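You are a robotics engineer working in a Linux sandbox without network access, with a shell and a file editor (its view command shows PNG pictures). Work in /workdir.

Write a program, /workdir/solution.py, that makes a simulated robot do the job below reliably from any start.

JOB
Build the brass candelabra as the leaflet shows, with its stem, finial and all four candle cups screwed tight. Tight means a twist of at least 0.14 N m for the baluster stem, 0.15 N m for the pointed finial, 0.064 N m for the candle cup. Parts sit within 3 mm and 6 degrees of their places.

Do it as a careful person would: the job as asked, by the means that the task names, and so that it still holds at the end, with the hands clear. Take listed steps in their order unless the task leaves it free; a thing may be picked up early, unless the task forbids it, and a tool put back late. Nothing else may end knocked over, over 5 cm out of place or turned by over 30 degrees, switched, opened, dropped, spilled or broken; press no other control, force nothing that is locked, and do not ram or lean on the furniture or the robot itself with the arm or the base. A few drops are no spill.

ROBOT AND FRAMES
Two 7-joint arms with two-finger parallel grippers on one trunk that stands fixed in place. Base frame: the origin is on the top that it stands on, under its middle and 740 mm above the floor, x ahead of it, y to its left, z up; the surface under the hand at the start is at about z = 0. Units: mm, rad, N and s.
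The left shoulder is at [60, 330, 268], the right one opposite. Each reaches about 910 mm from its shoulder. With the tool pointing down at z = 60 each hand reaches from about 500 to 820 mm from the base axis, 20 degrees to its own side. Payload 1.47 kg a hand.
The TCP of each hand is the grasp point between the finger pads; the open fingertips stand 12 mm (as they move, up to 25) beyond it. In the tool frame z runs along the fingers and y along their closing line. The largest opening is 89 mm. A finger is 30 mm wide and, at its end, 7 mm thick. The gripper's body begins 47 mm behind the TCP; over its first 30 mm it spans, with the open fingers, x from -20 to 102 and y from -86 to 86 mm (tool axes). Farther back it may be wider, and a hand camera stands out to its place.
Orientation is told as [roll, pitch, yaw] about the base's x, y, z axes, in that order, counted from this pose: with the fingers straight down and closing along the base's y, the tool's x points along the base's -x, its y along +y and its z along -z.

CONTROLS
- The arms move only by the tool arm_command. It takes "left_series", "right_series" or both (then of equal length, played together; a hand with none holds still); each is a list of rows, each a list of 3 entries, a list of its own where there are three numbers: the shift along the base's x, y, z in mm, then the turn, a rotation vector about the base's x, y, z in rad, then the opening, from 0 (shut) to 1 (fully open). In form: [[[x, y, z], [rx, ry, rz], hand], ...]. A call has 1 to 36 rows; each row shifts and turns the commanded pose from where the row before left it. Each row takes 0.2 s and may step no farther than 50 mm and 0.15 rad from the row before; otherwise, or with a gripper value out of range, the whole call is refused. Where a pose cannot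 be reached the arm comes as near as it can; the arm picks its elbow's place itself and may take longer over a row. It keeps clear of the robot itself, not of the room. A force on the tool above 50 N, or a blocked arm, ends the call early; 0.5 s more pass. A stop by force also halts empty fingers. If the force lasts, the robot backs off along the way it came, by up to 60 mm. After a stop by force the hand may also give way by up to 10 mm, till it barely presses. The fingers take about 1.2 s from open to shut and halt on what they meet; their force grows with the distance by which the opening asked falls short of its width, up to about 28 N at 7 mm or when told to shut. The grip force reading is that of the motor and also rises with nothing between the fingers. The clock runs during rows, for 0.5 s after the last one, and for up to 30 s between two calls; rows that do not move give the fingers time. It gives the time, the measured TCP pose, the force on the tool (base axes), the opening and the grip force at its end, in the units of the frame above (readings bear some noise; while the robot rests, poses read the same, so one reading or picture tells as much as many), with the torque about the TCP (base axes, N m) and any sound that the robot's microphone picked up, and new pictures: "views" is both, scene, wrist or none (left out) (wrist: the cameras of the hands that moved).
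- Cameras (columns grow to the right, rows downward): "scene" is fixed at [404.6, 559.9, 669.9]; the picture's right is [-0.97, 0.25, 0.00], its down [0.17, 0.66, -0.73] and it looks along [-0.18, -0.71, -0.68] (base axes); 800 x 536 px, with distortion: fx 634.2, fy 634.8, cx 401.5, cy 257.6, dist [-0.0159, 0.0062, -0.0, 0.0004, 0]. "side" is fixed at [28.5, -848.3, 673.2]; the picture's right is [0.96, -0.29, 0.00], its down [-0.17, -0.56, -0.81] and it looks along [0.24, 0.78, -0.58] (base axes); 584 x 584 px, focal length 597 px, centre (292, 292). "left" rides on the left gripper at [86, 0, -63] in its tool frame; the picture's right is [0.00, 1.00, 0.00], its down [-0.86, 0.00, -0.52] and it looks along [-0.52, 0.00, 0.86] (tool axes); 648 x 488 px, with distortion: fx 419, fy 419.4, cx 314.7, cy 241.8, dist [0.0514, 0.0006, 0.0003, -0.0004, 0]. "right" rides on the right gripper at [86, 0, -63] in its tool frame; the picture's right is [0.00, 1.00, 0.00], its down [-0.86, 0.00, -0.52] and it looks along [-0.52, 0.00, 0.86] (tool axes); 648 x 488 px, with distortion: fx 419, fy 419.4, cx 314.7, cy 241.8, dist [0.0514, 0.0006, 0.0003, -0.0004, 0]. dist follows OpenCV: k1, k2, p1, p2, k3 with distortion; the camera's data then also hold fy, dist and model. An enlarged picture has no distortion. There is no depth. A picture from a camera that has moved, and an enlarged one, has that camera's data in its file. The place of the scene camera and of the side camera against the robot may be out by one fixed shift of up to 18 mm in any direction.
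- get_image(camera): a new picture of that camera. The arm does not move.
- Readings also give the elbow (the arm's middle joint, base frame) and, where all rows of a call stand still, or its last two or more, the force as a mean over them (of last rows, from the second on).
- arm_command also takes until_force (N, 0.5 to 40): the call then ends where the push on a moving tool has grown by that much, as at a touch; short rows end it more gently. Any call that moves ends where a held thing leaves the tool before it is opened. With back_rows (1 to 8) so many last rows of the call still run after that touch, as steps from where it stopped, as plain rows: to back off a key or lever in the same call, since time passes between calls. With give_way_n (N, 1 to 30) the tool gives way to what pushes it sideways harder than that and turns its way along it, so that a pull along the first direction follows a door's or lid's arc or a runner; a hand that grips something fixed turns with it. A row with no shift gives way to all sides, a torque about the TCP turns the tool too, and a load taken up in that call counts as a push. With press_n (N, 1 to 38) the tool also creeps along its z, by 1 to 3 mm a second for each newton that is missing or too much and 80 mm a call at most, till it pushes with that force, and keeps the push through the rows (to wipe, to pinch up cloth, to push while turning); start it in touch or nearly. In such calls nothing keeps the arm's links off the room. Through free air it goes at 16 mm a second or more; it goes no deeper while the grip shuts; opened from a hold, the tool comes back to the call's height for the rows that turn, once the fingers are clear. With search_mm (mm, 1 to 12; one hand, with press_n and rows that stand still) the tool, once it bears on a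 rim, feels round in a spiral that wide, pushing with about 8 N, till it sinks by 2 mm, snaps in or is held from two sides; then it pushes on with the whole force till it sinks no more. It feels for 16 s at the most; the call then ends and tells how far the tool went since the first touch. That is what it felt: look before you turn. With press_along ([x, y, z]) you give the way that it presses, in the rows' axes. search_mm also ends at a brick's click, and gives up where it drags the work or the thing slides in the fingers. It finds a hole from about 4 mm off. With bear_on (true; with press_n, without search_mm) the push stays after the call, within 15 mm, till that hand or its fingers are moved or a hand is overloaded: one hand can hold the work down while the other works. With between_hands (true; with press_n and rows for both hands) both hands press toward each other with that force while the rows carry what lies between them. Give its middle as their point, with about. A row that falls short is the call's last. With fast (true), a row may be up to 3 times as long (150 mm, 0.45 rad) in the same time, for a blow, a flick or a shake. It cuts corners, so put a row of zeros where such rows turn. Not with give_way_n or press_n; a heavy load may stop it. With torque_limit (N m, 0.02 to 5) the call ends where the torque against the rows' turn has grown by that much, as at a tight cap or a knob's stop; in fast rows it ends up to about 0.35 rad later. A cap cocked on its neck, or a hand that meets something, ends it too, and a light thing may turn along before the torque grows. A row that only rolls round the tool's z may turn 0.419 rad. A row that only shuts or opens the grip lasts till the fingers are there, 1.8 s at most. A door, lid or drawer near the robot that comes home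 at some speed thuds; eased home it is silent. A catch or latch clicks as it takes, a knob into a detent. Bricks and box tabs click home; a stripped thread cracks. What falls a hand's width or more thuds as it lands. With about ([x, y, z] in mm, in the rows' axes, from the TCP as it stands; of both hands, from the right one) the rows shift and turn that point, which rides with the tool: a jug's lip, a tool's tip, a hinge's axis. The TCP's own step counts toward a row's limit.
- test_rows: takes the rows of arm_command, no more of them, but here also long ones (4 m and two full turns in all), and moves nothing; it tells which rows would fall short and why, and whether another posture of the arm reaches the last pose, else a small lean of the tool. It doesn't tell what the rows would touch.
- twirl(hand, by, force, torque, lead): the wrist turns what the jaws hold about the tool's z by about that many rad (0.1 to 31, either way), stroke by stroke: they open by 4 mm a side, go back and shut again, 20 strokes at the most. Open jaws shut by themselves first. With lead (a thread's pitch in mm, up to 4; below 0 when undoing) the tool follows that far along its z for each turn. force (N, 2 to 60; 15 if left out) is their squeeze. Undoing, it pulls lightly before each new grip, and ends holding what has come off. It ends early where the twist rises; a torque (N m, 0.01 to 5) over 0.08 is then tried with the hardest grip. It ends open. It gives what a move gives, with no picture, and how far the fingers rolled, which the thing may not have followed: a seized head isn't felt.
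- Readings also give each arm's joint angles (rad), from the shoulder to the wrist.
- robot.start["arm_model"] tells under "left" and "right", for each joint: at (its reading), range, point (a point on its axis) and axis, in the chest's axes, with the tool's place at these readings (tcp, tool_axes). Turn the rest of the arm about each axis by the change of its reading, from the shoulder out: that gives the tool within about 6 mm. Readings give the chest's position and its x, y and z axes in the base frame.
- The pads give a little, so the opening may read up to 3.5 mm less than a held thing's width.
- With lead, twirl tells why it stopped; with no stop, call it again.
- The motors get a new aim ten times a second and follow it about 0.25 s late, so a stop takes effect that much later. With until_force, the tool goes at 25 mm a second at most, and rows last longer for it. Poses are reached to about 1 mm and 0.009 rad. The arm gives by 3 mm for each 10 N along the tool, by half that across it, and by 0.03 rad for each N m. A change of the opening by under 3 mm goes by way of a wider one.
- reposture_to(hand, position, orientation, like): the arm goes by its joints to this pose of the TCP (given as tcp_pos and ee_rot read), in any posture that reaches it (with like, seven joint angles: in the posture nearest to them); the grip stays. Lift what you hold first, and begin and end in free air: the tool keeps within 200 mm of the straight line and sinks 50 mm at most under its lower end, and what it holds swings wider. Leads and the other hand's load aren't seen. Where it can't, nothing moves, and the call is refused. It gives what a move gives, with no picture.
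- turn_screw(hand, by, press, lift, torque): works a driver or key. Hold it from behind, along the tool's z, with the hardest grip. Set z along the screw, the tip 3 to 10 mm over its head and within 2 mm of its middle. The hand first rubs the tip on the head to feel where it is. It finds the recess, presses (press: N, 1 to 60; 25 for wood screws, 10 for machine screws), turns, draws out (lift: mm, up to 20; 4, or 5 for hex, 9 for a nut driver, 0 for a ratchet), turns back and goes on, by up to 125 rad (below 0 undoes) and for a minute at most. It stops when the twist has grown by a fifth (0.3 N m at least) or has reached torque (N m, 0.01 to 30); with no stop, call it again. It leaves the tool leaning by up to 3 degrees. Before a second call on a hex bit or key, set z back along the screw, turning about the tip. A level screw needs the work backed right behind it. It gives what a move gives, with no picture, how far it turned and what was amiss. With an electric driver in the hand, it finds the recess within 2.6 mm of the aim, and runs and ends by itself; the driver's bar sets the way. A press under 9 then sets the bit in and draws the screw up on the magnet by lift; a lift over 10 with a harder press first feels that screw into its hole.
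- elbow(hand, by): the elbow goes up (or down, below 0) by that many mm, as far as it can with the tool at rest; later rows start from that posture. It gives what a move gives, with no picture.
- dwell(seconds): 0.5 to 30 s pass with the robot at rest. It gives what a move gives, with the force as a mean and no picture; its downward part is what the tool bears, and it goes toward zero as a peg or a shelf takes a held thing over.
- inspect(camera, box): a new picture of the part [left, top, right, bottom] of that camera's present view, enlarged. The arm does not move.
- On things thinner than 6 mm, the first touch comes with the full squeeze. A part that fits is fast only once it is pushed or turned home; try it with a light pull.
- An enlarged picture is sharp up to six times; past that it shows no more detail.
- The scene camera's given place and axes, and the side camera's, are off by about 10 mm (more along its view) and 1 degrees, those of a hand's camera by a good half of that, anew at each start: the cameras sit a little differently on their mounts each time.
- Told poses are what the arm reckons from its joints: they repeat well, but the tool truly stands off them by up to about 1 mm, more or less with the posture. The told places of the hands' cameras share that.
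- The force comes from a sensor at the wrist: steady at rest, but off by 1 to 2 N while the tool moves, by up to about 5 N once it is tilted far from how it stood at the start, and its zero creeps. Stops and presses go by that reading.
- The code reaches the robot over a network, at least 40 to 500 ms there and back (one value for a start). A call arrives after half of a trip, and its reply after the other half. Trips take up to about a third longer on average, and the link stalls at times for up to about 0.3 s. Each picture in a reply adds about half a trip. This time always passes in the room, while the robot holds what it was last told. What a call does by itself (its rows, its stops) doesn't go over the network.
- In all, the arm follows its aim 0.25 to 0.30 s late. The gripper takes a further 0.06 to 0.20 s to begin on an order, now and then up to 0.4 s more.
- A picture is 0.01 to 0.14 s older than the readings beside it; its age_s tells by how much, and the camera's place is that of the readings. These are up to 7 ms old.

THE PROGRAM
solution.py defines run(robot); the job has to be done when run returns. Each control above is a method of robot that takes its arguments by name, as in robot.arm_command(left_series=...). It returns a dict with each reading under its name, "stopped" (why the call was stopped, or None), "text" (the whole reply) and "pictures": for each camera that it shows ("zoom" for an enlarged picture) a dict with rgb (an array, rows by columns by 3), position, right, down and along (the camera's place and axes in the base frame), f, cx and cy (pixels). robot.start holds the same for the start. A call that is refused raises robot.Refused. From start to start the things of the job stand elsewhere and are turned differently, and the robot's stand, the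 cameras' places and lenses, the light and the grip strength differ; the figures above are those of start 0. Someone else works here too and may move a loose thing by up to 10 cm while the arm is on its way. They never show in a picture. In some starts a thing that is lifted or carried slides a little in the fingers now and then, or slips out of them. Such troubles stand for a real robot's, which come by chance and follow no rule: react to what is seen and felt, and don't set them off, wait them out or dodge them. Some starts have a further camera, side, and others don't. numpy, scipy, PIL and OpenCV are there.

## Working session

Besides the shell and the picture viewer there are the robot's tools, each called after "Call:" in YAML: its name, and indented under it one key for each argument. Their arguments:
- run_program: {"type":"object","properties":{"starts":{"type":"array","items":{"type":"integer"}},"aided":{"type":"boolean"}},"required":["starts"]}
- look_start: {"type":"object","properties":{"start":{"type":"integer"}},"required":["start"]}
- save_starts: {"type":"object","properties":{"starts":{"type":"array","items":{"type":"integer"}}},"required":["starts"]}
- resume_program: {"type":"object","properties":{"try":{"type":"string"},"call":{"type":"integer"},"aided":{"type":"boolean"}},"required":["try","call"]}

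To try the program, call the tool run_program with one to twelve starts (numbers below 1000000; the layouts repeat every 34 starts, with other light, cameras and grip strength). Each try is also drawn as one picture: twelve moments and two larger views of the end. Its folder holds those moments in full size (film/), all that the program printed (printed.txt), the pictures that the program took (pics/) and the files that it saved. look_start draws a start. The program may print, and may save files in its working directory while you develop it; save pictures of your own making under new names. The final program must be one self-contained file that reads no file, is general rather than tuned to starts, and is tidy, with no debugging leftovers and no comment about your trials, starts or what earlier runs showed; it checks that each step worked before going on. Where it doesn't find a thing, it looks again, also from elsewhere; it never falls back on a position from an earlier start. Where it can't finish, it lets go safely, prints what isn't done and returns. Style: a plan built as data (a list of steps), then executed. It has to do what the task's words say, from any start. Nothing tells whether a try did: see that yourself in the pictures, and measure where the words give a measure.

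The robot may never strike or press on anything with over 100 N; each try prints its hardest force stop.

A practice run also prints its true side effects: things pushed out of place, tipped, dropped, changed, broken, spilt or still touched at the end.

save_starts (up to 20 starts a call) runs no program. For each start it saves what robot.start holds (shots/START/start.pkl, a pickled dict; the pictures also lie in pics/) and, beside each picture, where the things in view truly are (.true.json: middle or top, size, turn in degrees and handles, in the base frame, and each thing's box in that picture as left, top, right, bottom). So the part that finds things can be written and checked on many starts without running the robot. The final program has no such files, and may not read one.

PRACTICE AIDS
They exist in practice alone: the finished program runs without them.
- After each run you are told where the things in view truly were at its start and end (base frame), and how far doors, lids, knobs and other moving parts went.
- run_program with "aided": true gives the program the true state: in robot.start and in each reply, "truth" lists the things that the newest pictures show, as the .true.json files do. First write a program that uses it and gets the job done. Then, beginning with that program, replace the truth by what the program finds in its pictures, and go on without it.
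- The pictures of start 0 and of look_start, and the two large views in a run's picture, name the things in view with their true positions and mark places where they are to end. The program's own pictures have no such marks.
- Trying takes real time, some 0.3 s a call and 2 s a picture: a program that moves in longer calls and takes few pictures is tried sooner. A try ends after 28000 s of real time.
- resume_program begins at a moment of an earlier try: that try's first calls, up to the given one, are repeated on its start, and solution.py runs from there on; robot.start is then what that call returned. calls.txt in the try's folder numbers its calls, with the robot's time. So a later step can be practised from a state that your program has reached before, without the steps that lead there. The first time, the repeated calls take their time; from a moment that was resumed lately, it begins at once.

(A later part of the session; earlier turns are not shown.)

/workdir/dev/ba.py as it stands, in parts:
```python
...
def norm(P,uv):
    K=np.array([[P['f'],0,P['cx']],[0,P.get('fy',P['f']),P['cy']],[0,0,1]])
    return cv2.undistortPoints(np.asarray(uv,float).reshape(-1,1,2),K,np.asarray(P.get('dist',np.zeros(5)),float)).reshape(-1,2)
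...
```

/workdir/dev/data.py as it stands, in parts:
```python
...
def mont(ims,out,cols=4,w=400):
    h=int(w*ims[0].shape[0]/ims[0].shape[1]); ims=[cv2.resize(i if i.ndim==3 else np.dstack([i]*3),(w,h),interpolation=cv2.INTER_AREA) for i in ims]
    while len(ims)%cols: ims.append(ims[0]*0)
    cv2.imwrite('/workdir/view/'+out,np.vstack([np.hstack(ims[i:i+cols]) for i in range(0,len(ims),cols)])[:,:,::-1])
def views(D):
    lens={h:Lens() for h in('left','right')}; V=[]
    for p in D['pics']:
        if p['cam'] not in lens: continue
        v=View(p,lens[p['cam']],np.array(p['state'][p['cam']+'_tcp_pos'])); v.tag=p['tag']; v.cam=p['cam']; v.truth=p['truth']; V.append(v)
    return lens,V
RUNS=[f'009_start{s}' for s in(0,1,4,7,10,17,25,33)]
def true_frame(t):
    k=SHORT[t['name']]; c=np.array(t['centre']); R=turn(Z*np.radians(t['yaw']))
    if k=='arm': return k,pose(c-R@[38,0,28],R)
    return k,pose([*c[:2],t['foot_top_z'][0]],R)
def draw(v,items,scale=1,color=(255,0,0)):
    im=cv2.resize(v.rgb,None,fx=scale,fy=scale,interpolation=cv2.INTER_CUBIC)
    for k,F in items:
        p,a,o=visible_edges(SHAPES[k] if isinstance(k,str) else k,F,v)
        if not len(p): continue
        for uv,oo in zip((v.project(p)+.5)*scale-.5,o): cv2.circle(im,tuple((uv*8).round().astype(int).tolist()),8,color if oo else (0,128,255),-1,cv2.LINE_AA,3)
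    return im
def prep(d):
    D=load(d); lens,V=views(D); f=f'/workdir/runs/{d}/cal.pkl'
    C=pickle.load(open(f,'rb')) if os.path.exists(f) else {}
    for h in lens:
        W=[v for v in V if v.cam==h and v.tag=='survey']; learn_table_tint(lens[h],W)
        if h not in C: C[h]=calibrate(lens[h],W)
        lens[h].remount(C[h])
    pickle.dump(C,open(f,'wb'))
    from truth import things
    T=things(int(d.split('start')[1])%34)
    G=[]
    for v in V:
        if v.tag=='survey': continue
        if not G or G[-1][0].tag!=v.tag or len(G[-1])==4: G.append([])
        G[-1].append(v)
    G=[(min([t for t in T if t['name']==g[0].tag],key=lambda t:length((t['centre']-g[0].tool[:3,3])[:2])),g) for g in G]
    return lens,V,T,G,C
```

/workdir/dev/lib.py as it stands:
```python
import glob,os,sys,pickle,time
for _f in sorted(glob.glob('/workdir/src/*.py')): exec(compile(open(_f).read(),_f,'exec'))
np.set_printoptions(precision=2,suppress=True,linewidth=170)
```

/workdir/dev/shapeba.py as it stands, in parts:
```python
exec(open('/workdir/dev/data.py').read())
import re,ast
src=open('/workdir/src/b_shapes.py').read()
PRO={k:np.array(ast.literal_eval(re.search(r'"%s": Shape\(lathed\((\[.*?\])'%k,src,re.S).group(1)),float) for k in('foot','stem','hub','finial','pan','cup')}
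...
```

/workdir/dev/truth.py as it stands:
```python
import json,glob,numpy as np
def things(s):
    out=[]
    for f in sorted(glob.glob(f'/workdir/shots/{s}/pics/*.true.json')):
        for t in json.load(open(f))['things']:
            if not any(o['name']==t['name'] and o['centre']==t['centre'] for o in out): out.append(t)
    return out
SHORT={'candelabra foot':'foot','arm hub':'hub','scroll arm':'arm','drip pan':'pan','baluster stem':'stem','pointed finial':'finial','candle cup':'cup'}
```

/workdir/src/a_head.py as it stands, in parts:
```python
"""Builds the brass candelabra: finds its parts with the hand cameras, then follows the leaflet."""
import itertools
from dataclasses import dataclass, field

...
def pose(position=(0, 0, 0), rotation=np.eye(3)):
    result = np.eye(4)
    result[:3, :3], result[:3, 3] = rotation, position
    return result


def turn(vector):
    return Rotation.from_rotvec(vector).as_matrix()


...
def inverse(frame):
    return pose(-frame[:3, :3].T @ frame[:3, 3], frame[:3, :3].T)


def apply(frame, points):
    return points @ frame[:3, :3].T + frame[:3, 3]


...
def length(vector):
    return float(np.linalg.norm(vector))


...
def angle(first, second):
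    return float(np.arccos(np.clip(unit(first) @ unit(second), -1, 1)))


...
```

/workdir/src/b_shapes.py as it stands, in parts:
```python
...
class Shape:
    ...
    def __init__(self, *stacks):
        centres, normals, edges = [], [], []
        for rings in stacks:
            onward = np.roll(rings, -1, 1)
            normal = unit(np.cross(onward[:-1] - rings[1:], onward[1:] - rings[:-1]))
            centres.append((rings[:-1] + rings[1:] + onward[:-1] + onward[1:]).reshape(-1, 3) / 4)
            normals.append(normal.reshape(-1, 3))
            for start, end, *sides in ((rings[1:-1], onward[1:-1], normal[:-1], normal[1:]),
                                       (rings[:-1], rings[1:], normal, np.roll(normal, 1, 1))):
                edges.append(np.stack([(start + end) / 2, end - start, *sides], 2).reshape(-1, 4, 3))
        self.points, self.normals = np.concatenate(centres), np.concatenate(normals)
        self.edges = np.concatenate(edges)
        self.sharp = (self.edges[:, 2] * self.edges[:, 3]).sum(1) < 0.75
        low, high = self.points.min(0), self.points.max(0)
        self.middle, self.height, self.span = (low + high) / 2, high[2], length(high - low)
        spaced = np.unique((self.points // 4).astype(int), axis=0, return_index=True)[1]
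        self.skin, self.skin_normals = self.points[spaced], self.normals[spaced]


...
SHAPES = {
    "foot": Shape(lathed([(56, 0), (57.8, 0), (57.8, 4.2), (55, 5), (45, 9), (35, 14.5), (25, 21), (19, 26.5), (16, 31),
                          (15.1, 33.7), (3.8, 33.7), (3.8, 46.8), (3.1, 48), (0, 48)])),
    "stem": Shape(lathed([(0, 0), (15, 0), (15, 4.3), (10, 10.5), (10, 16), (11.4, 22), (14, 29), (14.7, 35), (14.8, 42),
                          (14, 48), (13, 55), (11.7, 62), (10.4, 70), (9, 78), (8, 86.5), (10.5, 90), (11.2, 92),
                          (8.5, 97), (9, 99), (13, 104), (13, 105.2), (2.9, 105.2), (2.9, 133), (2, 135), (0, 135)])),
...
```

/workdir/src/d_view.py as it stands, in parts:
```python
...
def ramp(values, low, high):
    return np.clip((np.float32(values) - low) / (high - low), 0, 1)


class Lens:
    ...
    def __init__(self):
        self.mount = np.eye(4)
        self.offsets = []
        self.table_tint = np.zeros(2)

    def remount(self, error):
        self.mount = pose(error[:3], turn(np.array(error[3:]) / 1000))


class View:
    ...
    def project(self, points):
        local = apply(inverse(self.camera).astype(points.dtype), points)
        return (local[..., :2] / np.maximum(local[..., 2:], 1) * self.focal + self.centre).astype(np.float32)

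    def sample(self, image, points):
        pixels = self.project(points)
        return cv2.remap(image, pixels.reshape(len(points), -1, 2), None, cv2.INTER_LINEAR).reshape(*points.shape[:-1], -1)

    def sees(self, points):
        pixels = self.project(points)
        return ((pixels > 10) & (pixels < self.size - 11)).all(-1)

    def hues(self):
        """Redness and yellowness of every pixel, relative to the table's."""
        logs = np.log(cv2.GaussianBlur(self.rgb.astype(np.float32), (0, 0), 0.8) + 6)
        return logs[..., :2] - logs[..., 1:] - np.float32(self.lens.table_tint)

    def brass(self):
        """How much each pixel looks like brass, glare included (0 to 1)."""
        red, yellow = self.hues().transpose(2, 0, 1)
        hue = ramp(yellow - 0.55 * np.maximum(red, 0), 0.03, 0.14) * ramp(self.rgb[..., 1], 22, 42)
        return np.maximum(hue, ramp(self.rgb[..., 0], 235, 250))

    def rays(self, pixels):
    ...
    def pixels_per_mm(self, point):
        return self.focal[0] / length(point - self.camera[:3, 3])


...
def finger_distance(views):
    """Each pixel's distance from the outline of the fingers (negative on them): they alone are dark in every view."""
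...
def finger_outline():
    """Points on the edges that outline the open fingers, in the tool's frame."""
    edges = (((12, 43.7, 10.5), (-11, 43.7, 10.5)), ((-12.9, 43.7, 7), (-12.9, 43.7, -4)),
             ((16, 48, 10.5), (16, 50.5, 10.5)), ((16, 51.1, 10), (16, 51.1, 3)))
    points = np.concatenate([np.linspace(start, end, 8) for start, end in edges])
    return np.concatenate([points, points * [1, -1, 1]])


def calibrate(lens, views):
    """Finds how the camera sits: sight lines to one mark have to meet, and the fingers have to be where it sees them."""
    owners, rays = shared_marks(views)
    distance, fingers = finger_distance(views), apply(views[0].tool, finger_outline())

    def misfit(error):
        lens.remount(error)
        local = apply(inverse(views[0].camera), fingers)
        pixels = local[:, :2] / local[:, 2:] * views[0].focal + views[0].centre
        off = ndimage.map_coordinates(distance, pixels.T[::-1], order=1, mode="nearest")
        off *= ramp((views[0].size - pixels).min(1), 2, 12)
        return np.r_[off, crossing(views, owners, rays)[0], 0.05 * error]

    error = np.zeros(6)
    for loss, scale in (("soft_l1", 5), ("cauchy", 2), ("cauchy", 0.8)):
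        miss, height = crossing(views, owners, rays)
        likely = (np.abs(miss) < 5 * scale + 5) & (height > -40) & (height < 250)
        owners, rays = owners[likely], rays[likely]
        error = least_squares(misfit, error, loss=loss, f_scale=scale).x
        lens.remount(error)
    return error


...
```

View /workdir/view/a.png

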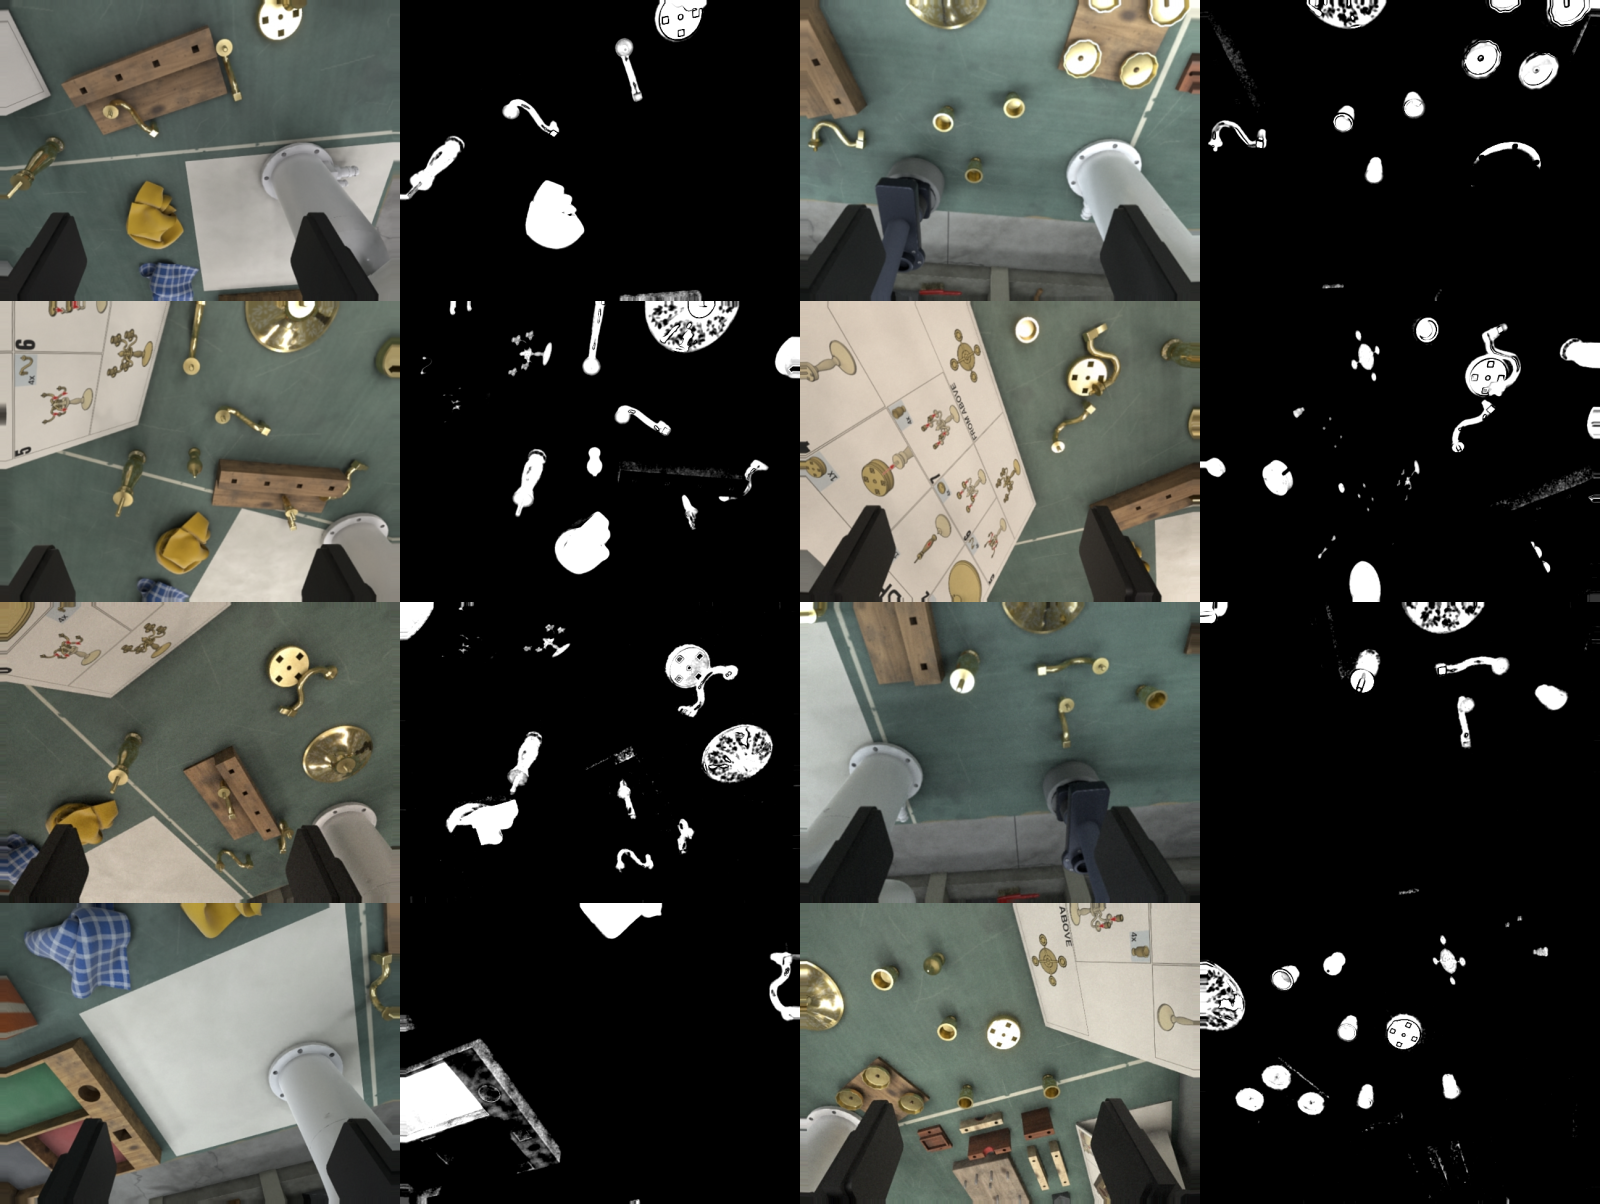

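View /workdir/view/b.png

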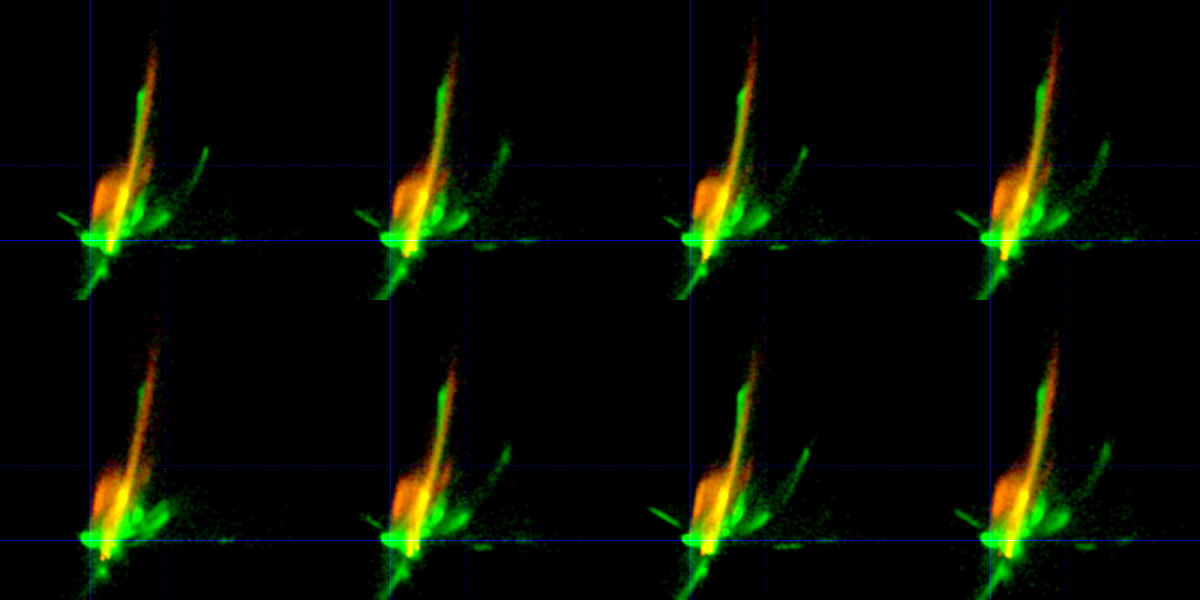

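```bash
cd /workdir; python - <<'E'
s=open('src/d_view.py').read()
s=s.replace('''        hue = ramp(yellow - 0.55 * np.maximum(red, 0), 0.03, 0.14) * ramp(self.rgb[..., 1], 22, 42)
        return np.maximum(hue, ramp(self.rgb[..., 0], 235, 250))
''','''        needed = 0.55 * np.maximum(red, 0) * ramp(-np.float32(self.rgb[..., 0]), -235, -170)
        hue = ramp(yellow - needed, 0.03, 0.14) * ramp(self.rgb[..., 1], 22, 42) * ramp(red, -0.1, -0.03)
        return np.maximum(hue, ramp(self.rgb[..., 0], 225, 245))

    def table(self):
        """How much each pixel looks like the bare table (0 to 1)."""
        return (1 - ramp(np.linalg.norm(self.hues(), axis=2), 0.07, 0.12)) * ramp(self.rgb[..., 1], 25, 45)
''')
s=s.replace('''        self.table_tint = np.zeros(2)
''','''        self.table_tint = np.zeros(2)
        self.beside_fingers = None
''')
s=s.replace('''    distance, fingers = finger_distance(views), apply(views[0].tool, finger_outline())
''','''    distance, fingers = finger_distance(views), apply(views[0].tool, finger_outline())
    lens.beside_fingers = np.float32(distance > 4)
''')
open('src/d_view.py','w').write(s)
s=open('dev/data.py').read()
s=s.replace("lens[h].remount(C[h])","lens[h].remount(C[h]); lens[h].beside_fingers=np.float32(finger_distance(W)>4)")
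open('dev/data.py','w').write(s)
E
cat > src/f_find.py <<'E'


# ---------------------------------------------------------------- finding the parts

WORK_AREA = np.array([[-40, -500], [680, 660]])
COUNTS = {"foot": 1, "stem": 1, "hub": 1, "pan": 4, "finial": 1, "cup": 4, "arm": 4}
PEG_TOP = 16.0


def laid_flat(view, image, height, step):
    """The image as it falls on a level plane over the work area, in cells of `step` mm (x down, y across)."""
    camera = inverse(view.camera)
    to_camera = np.c_[step * camera[:3, 1], step * camera[:3, 0], apply(camera, np.r_[WORK_AREA[0], height])]
    to_pixels = np.r_[np.c_[np.diag(view.focal), view.centre], [Z]] @ to_camera
    size = (np.diff(WORK_AREA, axis=0)[0, ::-1] // step).astype(int)
    return cv2.warpPerspective(image, to_pixels, size, flags=cv2.INTER_LINEAR | cv2.WARP_INVERSE_MAP)


class BrassVolume:
    """For every small cell over the table, the share of the views that see brass through it."""

    STEP, LOW = 2.0, np.r_[WORK_AREA[0], -4]

    def __init__(self, views):
        votes = []
        for view in views:
            brass = cv2.morphologyEx(view.brass(), cv2.MORPH_CLOSE, np.ones((3, 3)))
            weight = (0.5 + 0.5 * np.maximum(brass, view.table())) * view.lens.beside_fingers
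            votes.append(np.uint8(255 * np.dstack([brass * weight, weight])))
        levels = []
        for height in np.arange(self.LOW[2], 150, self.STEP):
            total = sum(laid_flat(view, vote, height, self.STEP).astype(np.uint16) for view, vote in zip(views, votes))
            levels.append(np.uint8(total[..., 0] * np.float32(250) / (total[..., 1] + 130)))
        self.cells = np.stack(levels, -1)
        self.cells[..., 0] = 0

    def at(self, points):
        index = np.moveaxis((points - np.float32(self.LOW)) / self.STEP + 0.5, -1, 0).astype(np.intp)
        return self.cells.ravel()[np.ravel_multi_index(index, self.cells.shape, mode="clip")] / np.float32(250)

    def seeds(self):
        return np.argwhere(self.cells[::2, ::2, ::2] > 120) * 2 * self.STEP + self.LOW

    def erase(self, shape, frame):
        """Takes a part that has been found out of the volume."""
        seeds = np.argwhere(self.cells > 60)
        seeds = seeds[np.linalg.norm(seeds * self.STEP + self.LOW - apply(frame, shape.middle), axis=1) < shape.span]
        explained = shape.distance(apply(inverse(frame), seeds * self.STEP + self.LOW)) < 3
        self.cells[tuple(seeds[explained].T)] = 60

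    def match(self, shape, rotations, positions, count):
        """How well each pose fits: brass inside the shape and none just outside it."""
        scores = []
        probes = np.float32([shape.inside[:count], shape.outside[:count]]).reshape(-1, 3)
        for i in range(0, len(positions), 2000):
            points = probes @ np.float32(rotations[i:i + 2000]).transpose(0, 2, 1) + np.float32(positions[i:i + 2000, None])
            values = self.at(points).reshape(len(points), 2, -1).mean(2)
            scores.append(values[:, 0] - values[:, 1])
        return np.concatenate(scores)

    def climb(self, shape, frame, freedom, random):
        """Improves a pose by random trials; freedom scales the three shifts and the three turns."""
        centre, rotation = apply(frame, shape.middle), frame[:3, :3]
        for size in np.geomspace(3, 0.6, 7):
            trials = random.normal(size=(60, 6)) * freedom * size * np.r_[1, 1, 1, [3 / shape.span] * 3]
            trials[0] = 0
            rotations = turn(trials[:, 3:]) @ rotation
            scores = self.match(shape, rotations, centre + trials[:, :3] - rotations @ shape.middle, 300)
            best = trials[np.argsort(-scores)[:5]].mean(0)
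            centre, rotation = centre + best[:3], turn(best[3:]) @ rotation
        return float(scores.max()), pose(centre - rotation @ shape.middle, rotation)

    def candidates(self, kind, upright, wanted):
        """The best distinct poses for a kind of part, standing upright or lying anyhow."""
        shape, seeds, random = SHAPES[kind], self.seeds(), np.random.default_rng(0)
        if upright:
            spots = np.unique(seeds[seeds[:, 2] < 40, :2], axis=0)
            positions = np.concatenate([np.c_[spots, np.full(len(spots), z)] for z in ((0, PEG_TOP) if kind == "pan" else (0,))])
            rotations, freedom = np.broadcast_to(np.eye(3), (len(positions), 3, 3)), np.array([1, 1, 0, 0, 0, 0])
        else:
            seeds = seeds[seeds[:, 2] < 70]
            around = self.at(seeds[:, None] + 0.8 * shape.girth * np.array([X, Y, -X, -Y, X + Y, X - Y, Y - X, -X - Y]))
            seeds = seeds[np.argsort(around.mean(1) - self.at(seeds))[:1500]]
            turns = Rotation.random(2500 if kind == "arm" else 250, rng=random).as_matrix()
            rough = np.array([self.match(shape, np.broadcast_to(rotation, (len(seeds), 3, 3)), seeds - rotation @ shape.heart, 12)
                              for rotation in turns])
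            which, where = np.unravel_index(np.argpartition(-rough.ravel(), min(20000, rough.size - 1))[:20000], rough.shape)
            rotations, freedom = turns[which], np.ones(6)
            positions = seeds[where] - rotations @ shape.heart
        found, scores = [], self.match(shape, rotations, positions, 120)
        centres = positions + rotations @ shape.middle
        while len(found) < wanted and scores.max() > 0.05:
            best = scores.argmax()
            found.append(self.climb(shape, pose(positions[best], rotations[best]), freedom, random))
            alike = (rotations * rotations[best]).sum((1, 2)) > 2.4
            scores[alike & (np.linalg.norm(centres - centres[best], axis=1) < 18)] = -1
        return sorted(found, key=lambda candidate: -candidate[0])
E
python - <<'E'
s=open('/workdir/src/b_shapes.py').read()
s=s.replace('''        self.skin, self.skin_normals = self.points[spaced], self.normals[spaced]
''','''        spaced = np.random.default_rng(0).permutation(spaced)
        self.skin, normals = self.points[spaced], self.normals[spaced]
        self.tree = cKDTree(self.points)
        self.inside, outside = self.skin - 1.5 * normals, self.skin + 5 * normals
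        outside = outside[(self.distance(outside) > 3.5) & (((outside - self.middle) * normals).sum(1) > 0)]
        self.outside = np.resize(outside, self.inside.shape)
        self.heart = self.inside[np.linalg.norm(self.inside - self.middle, axis=1).argmin()]
        self.girth = min(high - low)

    def distance(self, points):
        """How far points lie outside the surface (negative within)."""
        distance, nearest = self.tree.query(points)
        return distance * np.sign(((points - self.points[nearest]) * self.normals[nearest]).sum(-1))
''')
open('/workdir/src/b_shapes.py','w').write(s)
E
cat > /tmp/v.py <<'E'
exec(open('/workdir/dev/data.py').read())
ims=[]
for d in RUNS[::2]:
    lens,V,T,G,C=prep(d); W=[v for v in V if v.tag=='survey']
    t0=time.time(); B=BrassVolume(W); print(d,'vol',round(time.time()-t0,1),len(B.seeds())); ims.append(B.cells.max(2))
    for k,n in COUNTS.items():
        t0=time.time(); c=B.candidates(k,k!='arm',n+3 if k!='arm' else 12); tt=time.time()-t0; out=[]
        for s,F in c:
            m=apply(F,SHAPES[k].middle); t=min(T,key=lambda t:length(t['centre']-m)); out.append(f"{s:.2f}:{SHORT[t['name']]}{length(t['centre']-m):.0f}")
        print('  ',k,round(tt,1),*out)
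        for s,F in c[:n]: B.erase(SHAPES[k],F)
mont(ims,'a.png',2,700)
E
python /tmp/v.py
```

```text
009_start0 vol 6.1 45471
   foot 0.1 0.24:foot0 0.18:pan3 0.16:stem269 0.16:arm268
   stem 0.1 0.46:stem1 0.26:cup47 0.23:finial34 0.23:cup47
   hub 0.1 0.54:hub0 0.44:stem266 0.40:pan13 0.40:pan14
   pan 0.1 0.62:arm169 0.61:arm268 0.61:stem270 0.56:arm195 0.55:arm222 0.55:stem225 0.53:arm239
   finial 0.1 0.57:finial0 0.35:arm32 0.34:cup14 0.33:cup13
   cup 0.1 0.49:cup0 0.47:cup0 0.45:cup1 0.45:cup1 0.26:arm223 0.25:pan10 0.25:arm35
   arm 3.1 0.58:arm2 0.55:arm2 0.51:arm2 0.45:arm2 0.40:arm22 0.39:arm23 0.35:arm24 0.34:arm286 0.33:arm15 0.33:arm22 0.30:arm43 0.24:pan16
009_start4 vol 5.9 44215
   foot 0.1 0.23:foot0 0.18:arm258 0.16:arm242 0.15:pan3
   stem 0.1 0.45:stem1 0.28:cup47 0.23:cup47 0.23:cup47
   hub 0.1 0.61:hub0 0.43:arm234 0.43:finial167 0.42:stem258
   pan 0.1 0.62:finial162 0.61:arm233 0.57:stem261 0.56:arm200 0.56:stem213 0.55:arm182 0.53:arm207
   finial 0.1 0.57:finial1 0.38:arm33 0.37:cup13 0.37:arm34
   cup 0.1 0.50:cup1 0.49:cup0 0.46:cup1 0.46:cup1 0.25:arm28 0.24:pan10 0.24:pan12
   arm 3.2 0.60:arm1 0.55:arm2 0.42:arm23 0.41:arm23 0.37:arm255 0.36:arm23 0.36:arm266 0.36:arm24 0.33:arm14 0.30:arm262 0.30:arm44 0.24:pan17
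009_start10 vol 6.0 42305
   foot 0.1 0.24:foot1 0.23:foot1 0.16:pan3 0.15:pan3
   stem 0.1 0.45:stem1 0.27:cup47 0.24:cup47 0.23:finial34
   hub 0.1 0.55:hub1 0.42:pan13 0.41:pan13 0.41:pan13
   pan 0.1 0.56:pan17 0.55:pan17 0.54:pan17 0.54:pan16 0.53:pan16 0.53:pan17 0.53:pan17
   finial 0.1 0.56:finial1 0.35:arm32 0.34:cup13 0.33:cup13
   cup 0.1 0.51:cup1 0.49:cup1 0.47:cup1 0.45:cup1 0.29:arm26 0.24:arm28 0.23:arm36
   arm 3.5 0.55:arm3 0.53:arm2 0.48:arm2 0.44:arm24 0.40:arm4 0.39:arm22 0.36:arm18 0.34:cup499 0.34:cup503 0.33:arm21 0.32:arm24 0.30:cup505
009_start25 vol 7.0 49727
   foot 0.1 0.22:foot2 0.16:pan3 0.16:pan3 0.16:arm268
   stem 0.1 0.44:stem1 0.30:cup47 0.28:cup47 0.24:cup47
   hub 0.1 0.61:hub1 0.43:arm266 0.42:pan13 0.41:pan13
   pan 0.1 0.62:arm172 0.62:arm253 0.60:arm269 0.56:arm221 0.56:arm200 0.56:arm226 0.55:arm271
   finial 0.1 0.56:finial0 0.40:arm33 0.37:cup13 0.36:arm32
   cup 0.1 0.51:cup1 0.51:cup1 0.48:cup1 0.48:cup1 0.27:pan10 0.24:pan10 0.23:arm213
   arm 3.4 0.58:arm2 0.57:arm1 0.57:arm1 0.55:arm1 0.40:arm24 0.38:arm26 0.38:arm23 0.38:arm23 0.34:arm20 0.34:arm21 0.33:arm20 0.29:arm19
```

View /workdir/view/a.png

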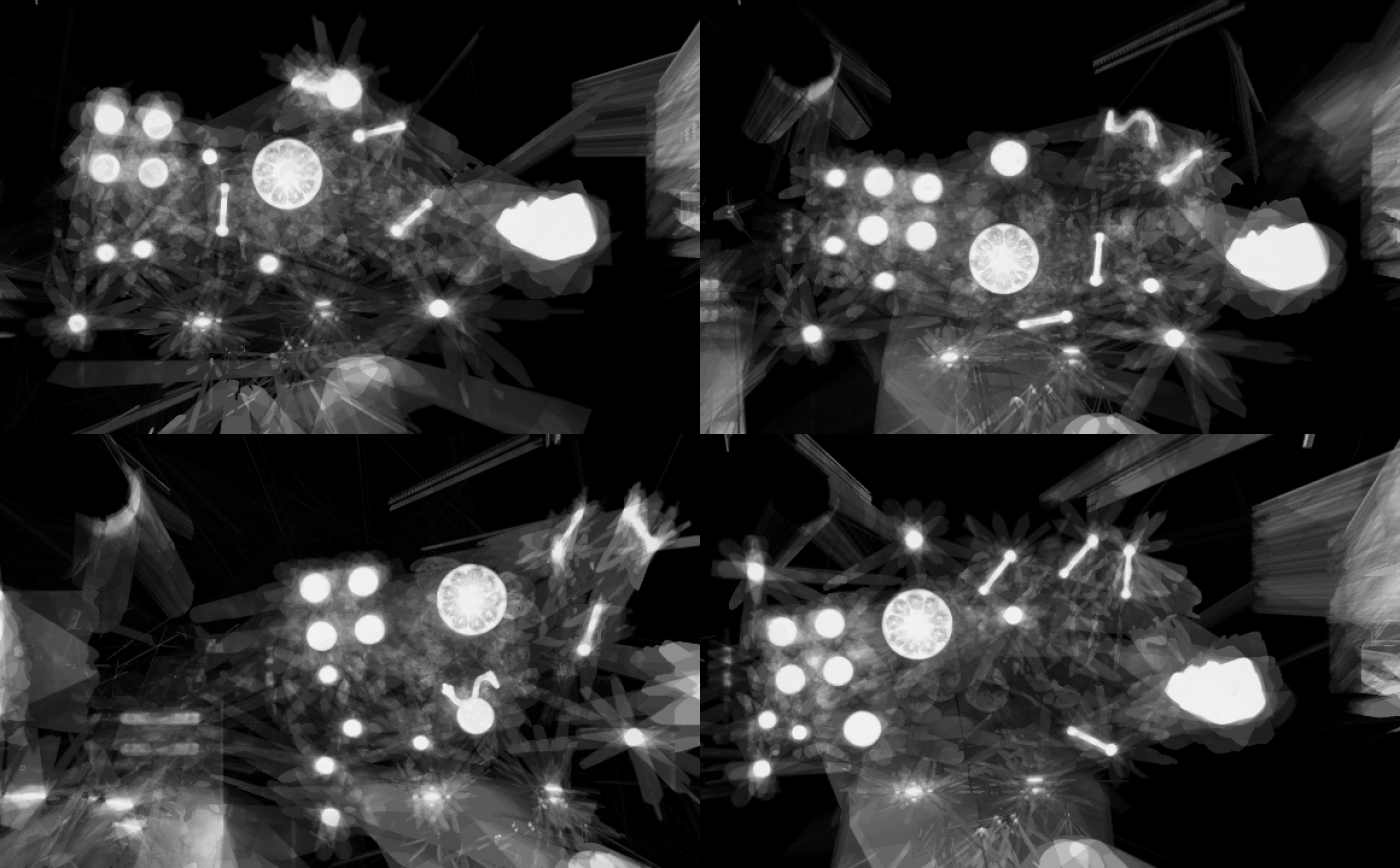

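```bash
cd /workdir; python - <<'E'
s=open('src/d_view.py').read()
s=s.replace('''    def hues(self):''','''    def cropped(self, point, radius):
        """The part of the view round a point."""
        middle, half = self.project(point), radius * self.pixels_per_mm(point) + 14
        low, high = np.clip([middle - half, middle + half], 0, self.size).astype(int)
        part = copy.copy(self)
        part.rgb, part.centre, part.size = self.rgb[low[1]:high[1], low[0]:high[0]], self.centre - low, high - low
        return part

    def hues(self):''')
open('src/d_view.py','w').write(s)
s=open('src/a_head.py').read()
s=s.replace("import itertools\n","import copy\nimport itertools\n")
open('src/a_head.py','w').write(s)
s=open('src/f_find.py').read()
s=s.replace("        self.cells[..., 0] = 0\n","")
s=s.replace("np.r_[WORK_AREA[0], -4]","np.r_[WORK_AREA[0], -6]")
s=s.replace("            scores.append(values[:, 0] - values[:, 1])","            sunk = np.maximum(-points[:, :points.shape[1] // 2, 2].min(1) - 2, 0)\n            scores.append(values[:, 0] - values[:, 1] - 0.02 * sunk)")
s+='''

@dataclass(eq=False)
class Part:
    kind: str
    frame: np.ndarray
    support: float = 0.0
    mounted: bool = False

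    @property
    def shape(self):
        return SHAPES[self.kind]

    @property
    def centre(self):
        return apply(self.frame, self.shape.middle)

    @property
    def skin(self):
        return apply(self.frame, self.shape.skin)

    @property
    def tilt(self):
        return angle(self.frame[:3, 2], Z)

    def overlaps(self, other):
        if length(self.centre - other.centre) > (self.shape.span + other.shape.span) / 2:
            return False
        return any((first.shape.distance(apply(inverse(first.frame), second.skin)) < 1.5).mean() > 0.22
                   for first, second in ((self, other), (other, self)))


def views_of(part, views):
    """Cut-outs of up to eight views that show the part clear of the fingers, the closest first."""
    probes = part.skin[:20, None]
    shown = [view for view in views if view.sees(probes).all() and view.sample(view.lens.beside_fingers, probes).min() > 0.5]
    shown.sort(key=lambda view: -view.pixels_per_mm(part.centre))
    return [view.cropped(part.centre, 0.8 * part.shape.span + 10) for view in shown[:8]]


def find_parts(views, wanted, known=()):
    """Looks in the views for so many parts of each kind, apart from the known ones."""
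    volume, found = BrassVolume(views), []
    for part in known:
        volume.erase(part.shape, part.frame)
    for upright, (kind, count) in itertools.product((True, False), wanted.items()):
        missing = count - sum(part.kind == kind for part in found)
        if not missing or (upright and kind == "arm"):
            continue
        rated = []
        for score, frame in volume.candidates(kind, upright, 4 * missing + 6)[:2 * missing + 4]:
            part = Part(kind, frame)
            slack = (2, 2, 1, 0.1, 0.1, 10) if upright else (2, 2, 3, 4, 4, 4)
            part.frame, part.support = fit(part.shape, frame, views_of(part, views), slack, reach=(4, 2), play=0.6)
            rated.append((score * part.support, score, part))
        for rating, score, part in sorted(rated, key=lambda entry: -entry[0]):
            if DEBUG is not None:
                DEBUG.append((score, part))
            if missing and rating > 0.05 and not any(part.overlaps(other) for other in [*known, *found]):
                found.append(part)
                volume.erase(part.shape, part.frame)
                missing -= 1
    return found
'''
open('src/f_find.py','w').write(s)
E
cat > /tmp/v.py <<'E'
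exec(open('/workdir/dev/data.py').read())
for d in RUNS[int(sys.argv[1])::2]:
    lens,V,T,G,C=prep(d); W=[v for v in V if v.tag=='survey']; DEBUG=[]
    t0=time.time(); P=find_parts(W,COUNTS); print(d,round(time.time()-t0,1),len(P)); pickle.dump([(p.kind,p.frame) for p in P],open(f'/workdir/runs/{d}/parts.pkl','wb'))
    for k in COUNTS:
        out=[]
        for s,p in DEBUG:
            if p.kind!=k: continue
            t=min(T,key=lambda t:length(t['centre']-p.centre)); out.append(('*' if p in P else '')+f"{s*100:.0f}/{p.support*100:.0f}:{SHORT[t['name']][0]}{length(t['centre']-p.centre):.0f}")
        print(' ',k,*out[:COUNTS[k]+2],end='|')
    print()
E
python /tmp/v.py 0 > /tmp/o0 2>&1 & python /tmp/v.py 1; wait; cat /tmp/o0
```

```text
009_start1 30.0 16
  foot *15/36:f0 14/6:p5 12/7:p5|  stem *33/32:s2 23/8:c47 24/7:c47|  hub *29/29:h2 19/13:p12 21/12:p13|  pan *32/23:p2 *32/23:p2 *31/23:p2 *31/22:p1 19/12:p13 19/11:p14|  finial *46/47:f2 28/16:a35 32/14:a33|  cup *43/28:c2 *42/24:c2 *39/23:c3 *39/22:c1 23/8:a25 20/9:h177|  arm *53/31:a1 *54/26:a1 *51/23:a1 *43/19:a1 34/12:a21 31/12:a25|
009_start7 30.2 14
  foot *17/37:f0 17/37:f0 13/7:p6|  stem *38/35:s2 24/10:c46 22/9:c47|  hub 20/22:h1 21/13:p12 21/12:p12|  pan *35/24:p0 *33/25:p1 *34/23:p1 *34/23:p1 18/12:p12 19/10:p16|  finial *45/42:f2 27/17:c13 26/16:c12|  cup *43/35:c2 *43/33:c2 *40/31:c2 *39/25:c1 17/9:c87 21/7:a24|  arm *53/29:a2 *51/28:a1 *46/27:a1 29/13:a26 32/11:a23 30/11:a21|
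009_start17 30.5 16
  foot *15/37:f1 12/7:a189 12/7:p6|  stem *36/33:s1 21/9:c47 23/8:c47|  hub *25/21:h1 19/13:p10 21/12:p12|  pan *33/23:p2 *33/22:p1 *32/23:p1 *33/22:p2 20/12:p13 19/13:p13|  finial *48/40:f2 32/19:a33 29/17:a35|  cup *41/32:c2 *39/31:c2 *43/25:c2 *38/24:c2 25/10:a27 21/7:a25|  arm *53/30:a1 *53/30:a1 *51/25:a1 45/19:a2 *42/18:a2 33/14:a24|
009_start33 26.5 16
  foot *15/35:f1 14/8:p5 13/7:p5|  stem *36/27:s1 22/9:c47 18/8:c46|  hub *30/25:h1 22/13:p12 21/14:p13|  pan *32/26:p1 *32/24:p1 *32/23:p1 *31/24:p1 19/12:p13 20/10:p14|  finial *47/44:f2 29/16:c13 32/14:a33|  cup *41/36:c2 *41/34:c2 *39/33:c2 *40/29:c2 20/11:h136 23/8:a28|  arm *54/28:a1 *55/27:a1 *44/18:a2 *47/16:a2 30/12:a20 32/10:a22|
009_start0 30.2 16
  foot *17/39:f1 11/9:f5 15/7:p5|  stem *41/34:s2 22/8:c47 18/7:c44|  hub *26/27:h1 25/28:h1 19/14:p12|  pan *33/28:p1 *36/25:p1 *33/27:p1 *36/23:p1 16/12:p14 18/10:p15|  finial *48/45:f1 25/19:c12 33/14:a33|  cup *41/34:c2 *37/35:c2 *40/32:c2 *37/30:c2 19/10:c150 21/8:a32|  arm *54/30:a1 *52/29:a1 *44/28:a1 *35/25:a1 40/18:a3 33/14:a4|
009_start4 29.8 14
  foot *15/37:f1 13/7:a260 12/7:p7|  stem *40/33:s1 24/8:c47 18/7:c45|  hub *32/24:h1 32/25:h1 19/13:p10|  pan *31/26:p2 *32/25:p1 *32/22:p1 *31/21:p1 18/13:p13 17/12:p14|  finial *48/43:f1 35/15:a33 29/15:c13|  cup *41/27:c2 *42/26:c2 *38/27:c2 *38/26:c2 21/9:a25 19/10:a22|  arm *58/31:a1 *53/32:a1 39/14:a2 29/14:a8 34/11:a20 31/12:a5|
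009_start10 26.8 15
  foot *15/40:f1 12/37:f1 12/7:p4|  stem *40/36:s2 22/9:c46 18/8:c46|  hub *26/24:h2 21/14:p12 21/14:p12|  pan *34/31:p1 *34/31:p2 *34/29:p1 *33/27:p1 20/15:p13 17/14:p14|  finial *46/40:f2 32/15:a33 25/17:c13|  cup *43/37:c2 *41/35:c2 *39/34:c2 *37/28:c2 26/10:a26 21/10:a27|  arm *53/31:a3 *48/27:a2 *44/15:a3 35/16:a7 32/15:c508 33/13:c502|
009_start25 28.3 16
  foot *14/42:f1 12/12:f5 13/7:p5|  stem *38/33:s2 22/11:c45 25/9:c46|  hub *31/25:h1 21/14:p12 20/14:p13|  pan *35/26:p1 *35/25:p1 *34/25:p2 *33/24:p2 19/13:p12 19/11:p14|  finial *46/43:f2 36/13:a32 29/14:c14|  cup *43/38:c2 *43/32:c2 *41/27:c1 *40/26:c2 20/9:a30 17/9:h140|  arm *54/30:a1 *55/29:a1 *54/28:a1 *53/29:a1 28/13:a3 31/11:a22|
```

```bash
cd /workdir; cat > /tmp/v.py <<'E'
exec(open('/workdir/dev/data.py').read())
ims=[];A=[]
for d in RUNS:
    lens,V,T,G,C=prep(d); W=[v for v in V if v.tag=='survey']; B=None
    for t,g in G:
        if 'scroll' not in t['name']: continue
        if t['tilt']<3: F=true_frame(t)[1]
        else:
            B=B or BrassVolume(W); c=B.candidates('arm',False,30); c=[F for s,F in c if length(apply(F,SHAPES['arm'].middle)-t['centre'])<15]
            F=max((fit(SHAPES['arm'],F,g,(3,3,3,5,5,5),reach=(8,5,2,1)) for F in c[:3]),key=lambda c:c[1])[0]
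        F,s=fit(SHAPES['arm'],F,g,(3,3,3,3,3,3)); print(d,t['tilt'],t['foot_top_z'],apply(F,SHAPES['arm'].middle)-t['centre'],F[2,:3],round(s,2),apply(F,SHAPES['arm'].points)[:,2].min().round(1))
        A.append((F,g))
        if t['tilt']>30: ims+=[draw(v,[('arm',F)],1)[40:-40,70:-70] for v in g[:3:2]]
for F,g in A:
    for v in g: v.lens.beside_fingers=None; v.truth=None
pickle.dump([(F,[dict(v.__dict__,lens=v.lens.__dict__) for v in g]) for F,g in A],open('/workdir/dev/arms.pkl','wb'))
mont(ims[:9],'a.png',3,508)
E
python /tmp/v.py
```

```text
009_start0 10 [-3.0, 71.0] [0.2  0.59 0.06] [ 0.17 -0.    0.99] 0.34 -1.0
009_start0 21 [-4.0, 84.0] [ 2.05  0.76 -5.59] [0.24 0.09 0.97] 0.14 -3.1
009_start1 1 [-3.0, 58.0] [-0.57 -0.38 -0.07] [ 0.01 -0.    1.  ] 0.37 -1.5
009_start1 82 [-7.0, 22.0] [-0.21  0.08 -0.35] [ 0.01 -0.99  0.15] 0.27 -0.5Traceback (most recent call last):
  File "/tmp/v.py", line 10, in <module>
    F=max((fit(SHAPES['arm'],F,g,(3,3,3,5,5,5),reach=(8,5,2,1)) for F in c[:3]),key=lambda c:c[1])[0]
      ~~~^^^^^^^^^^^^^^^^^^^^^^^^^^^^^^^^^^^^^^^^^^^^^^^^^^^^^^^^^^^^^^^^^^^^^^^^^^^^^^^^^^^^^^^^^
ValueError: max() iterable argument is empty
```

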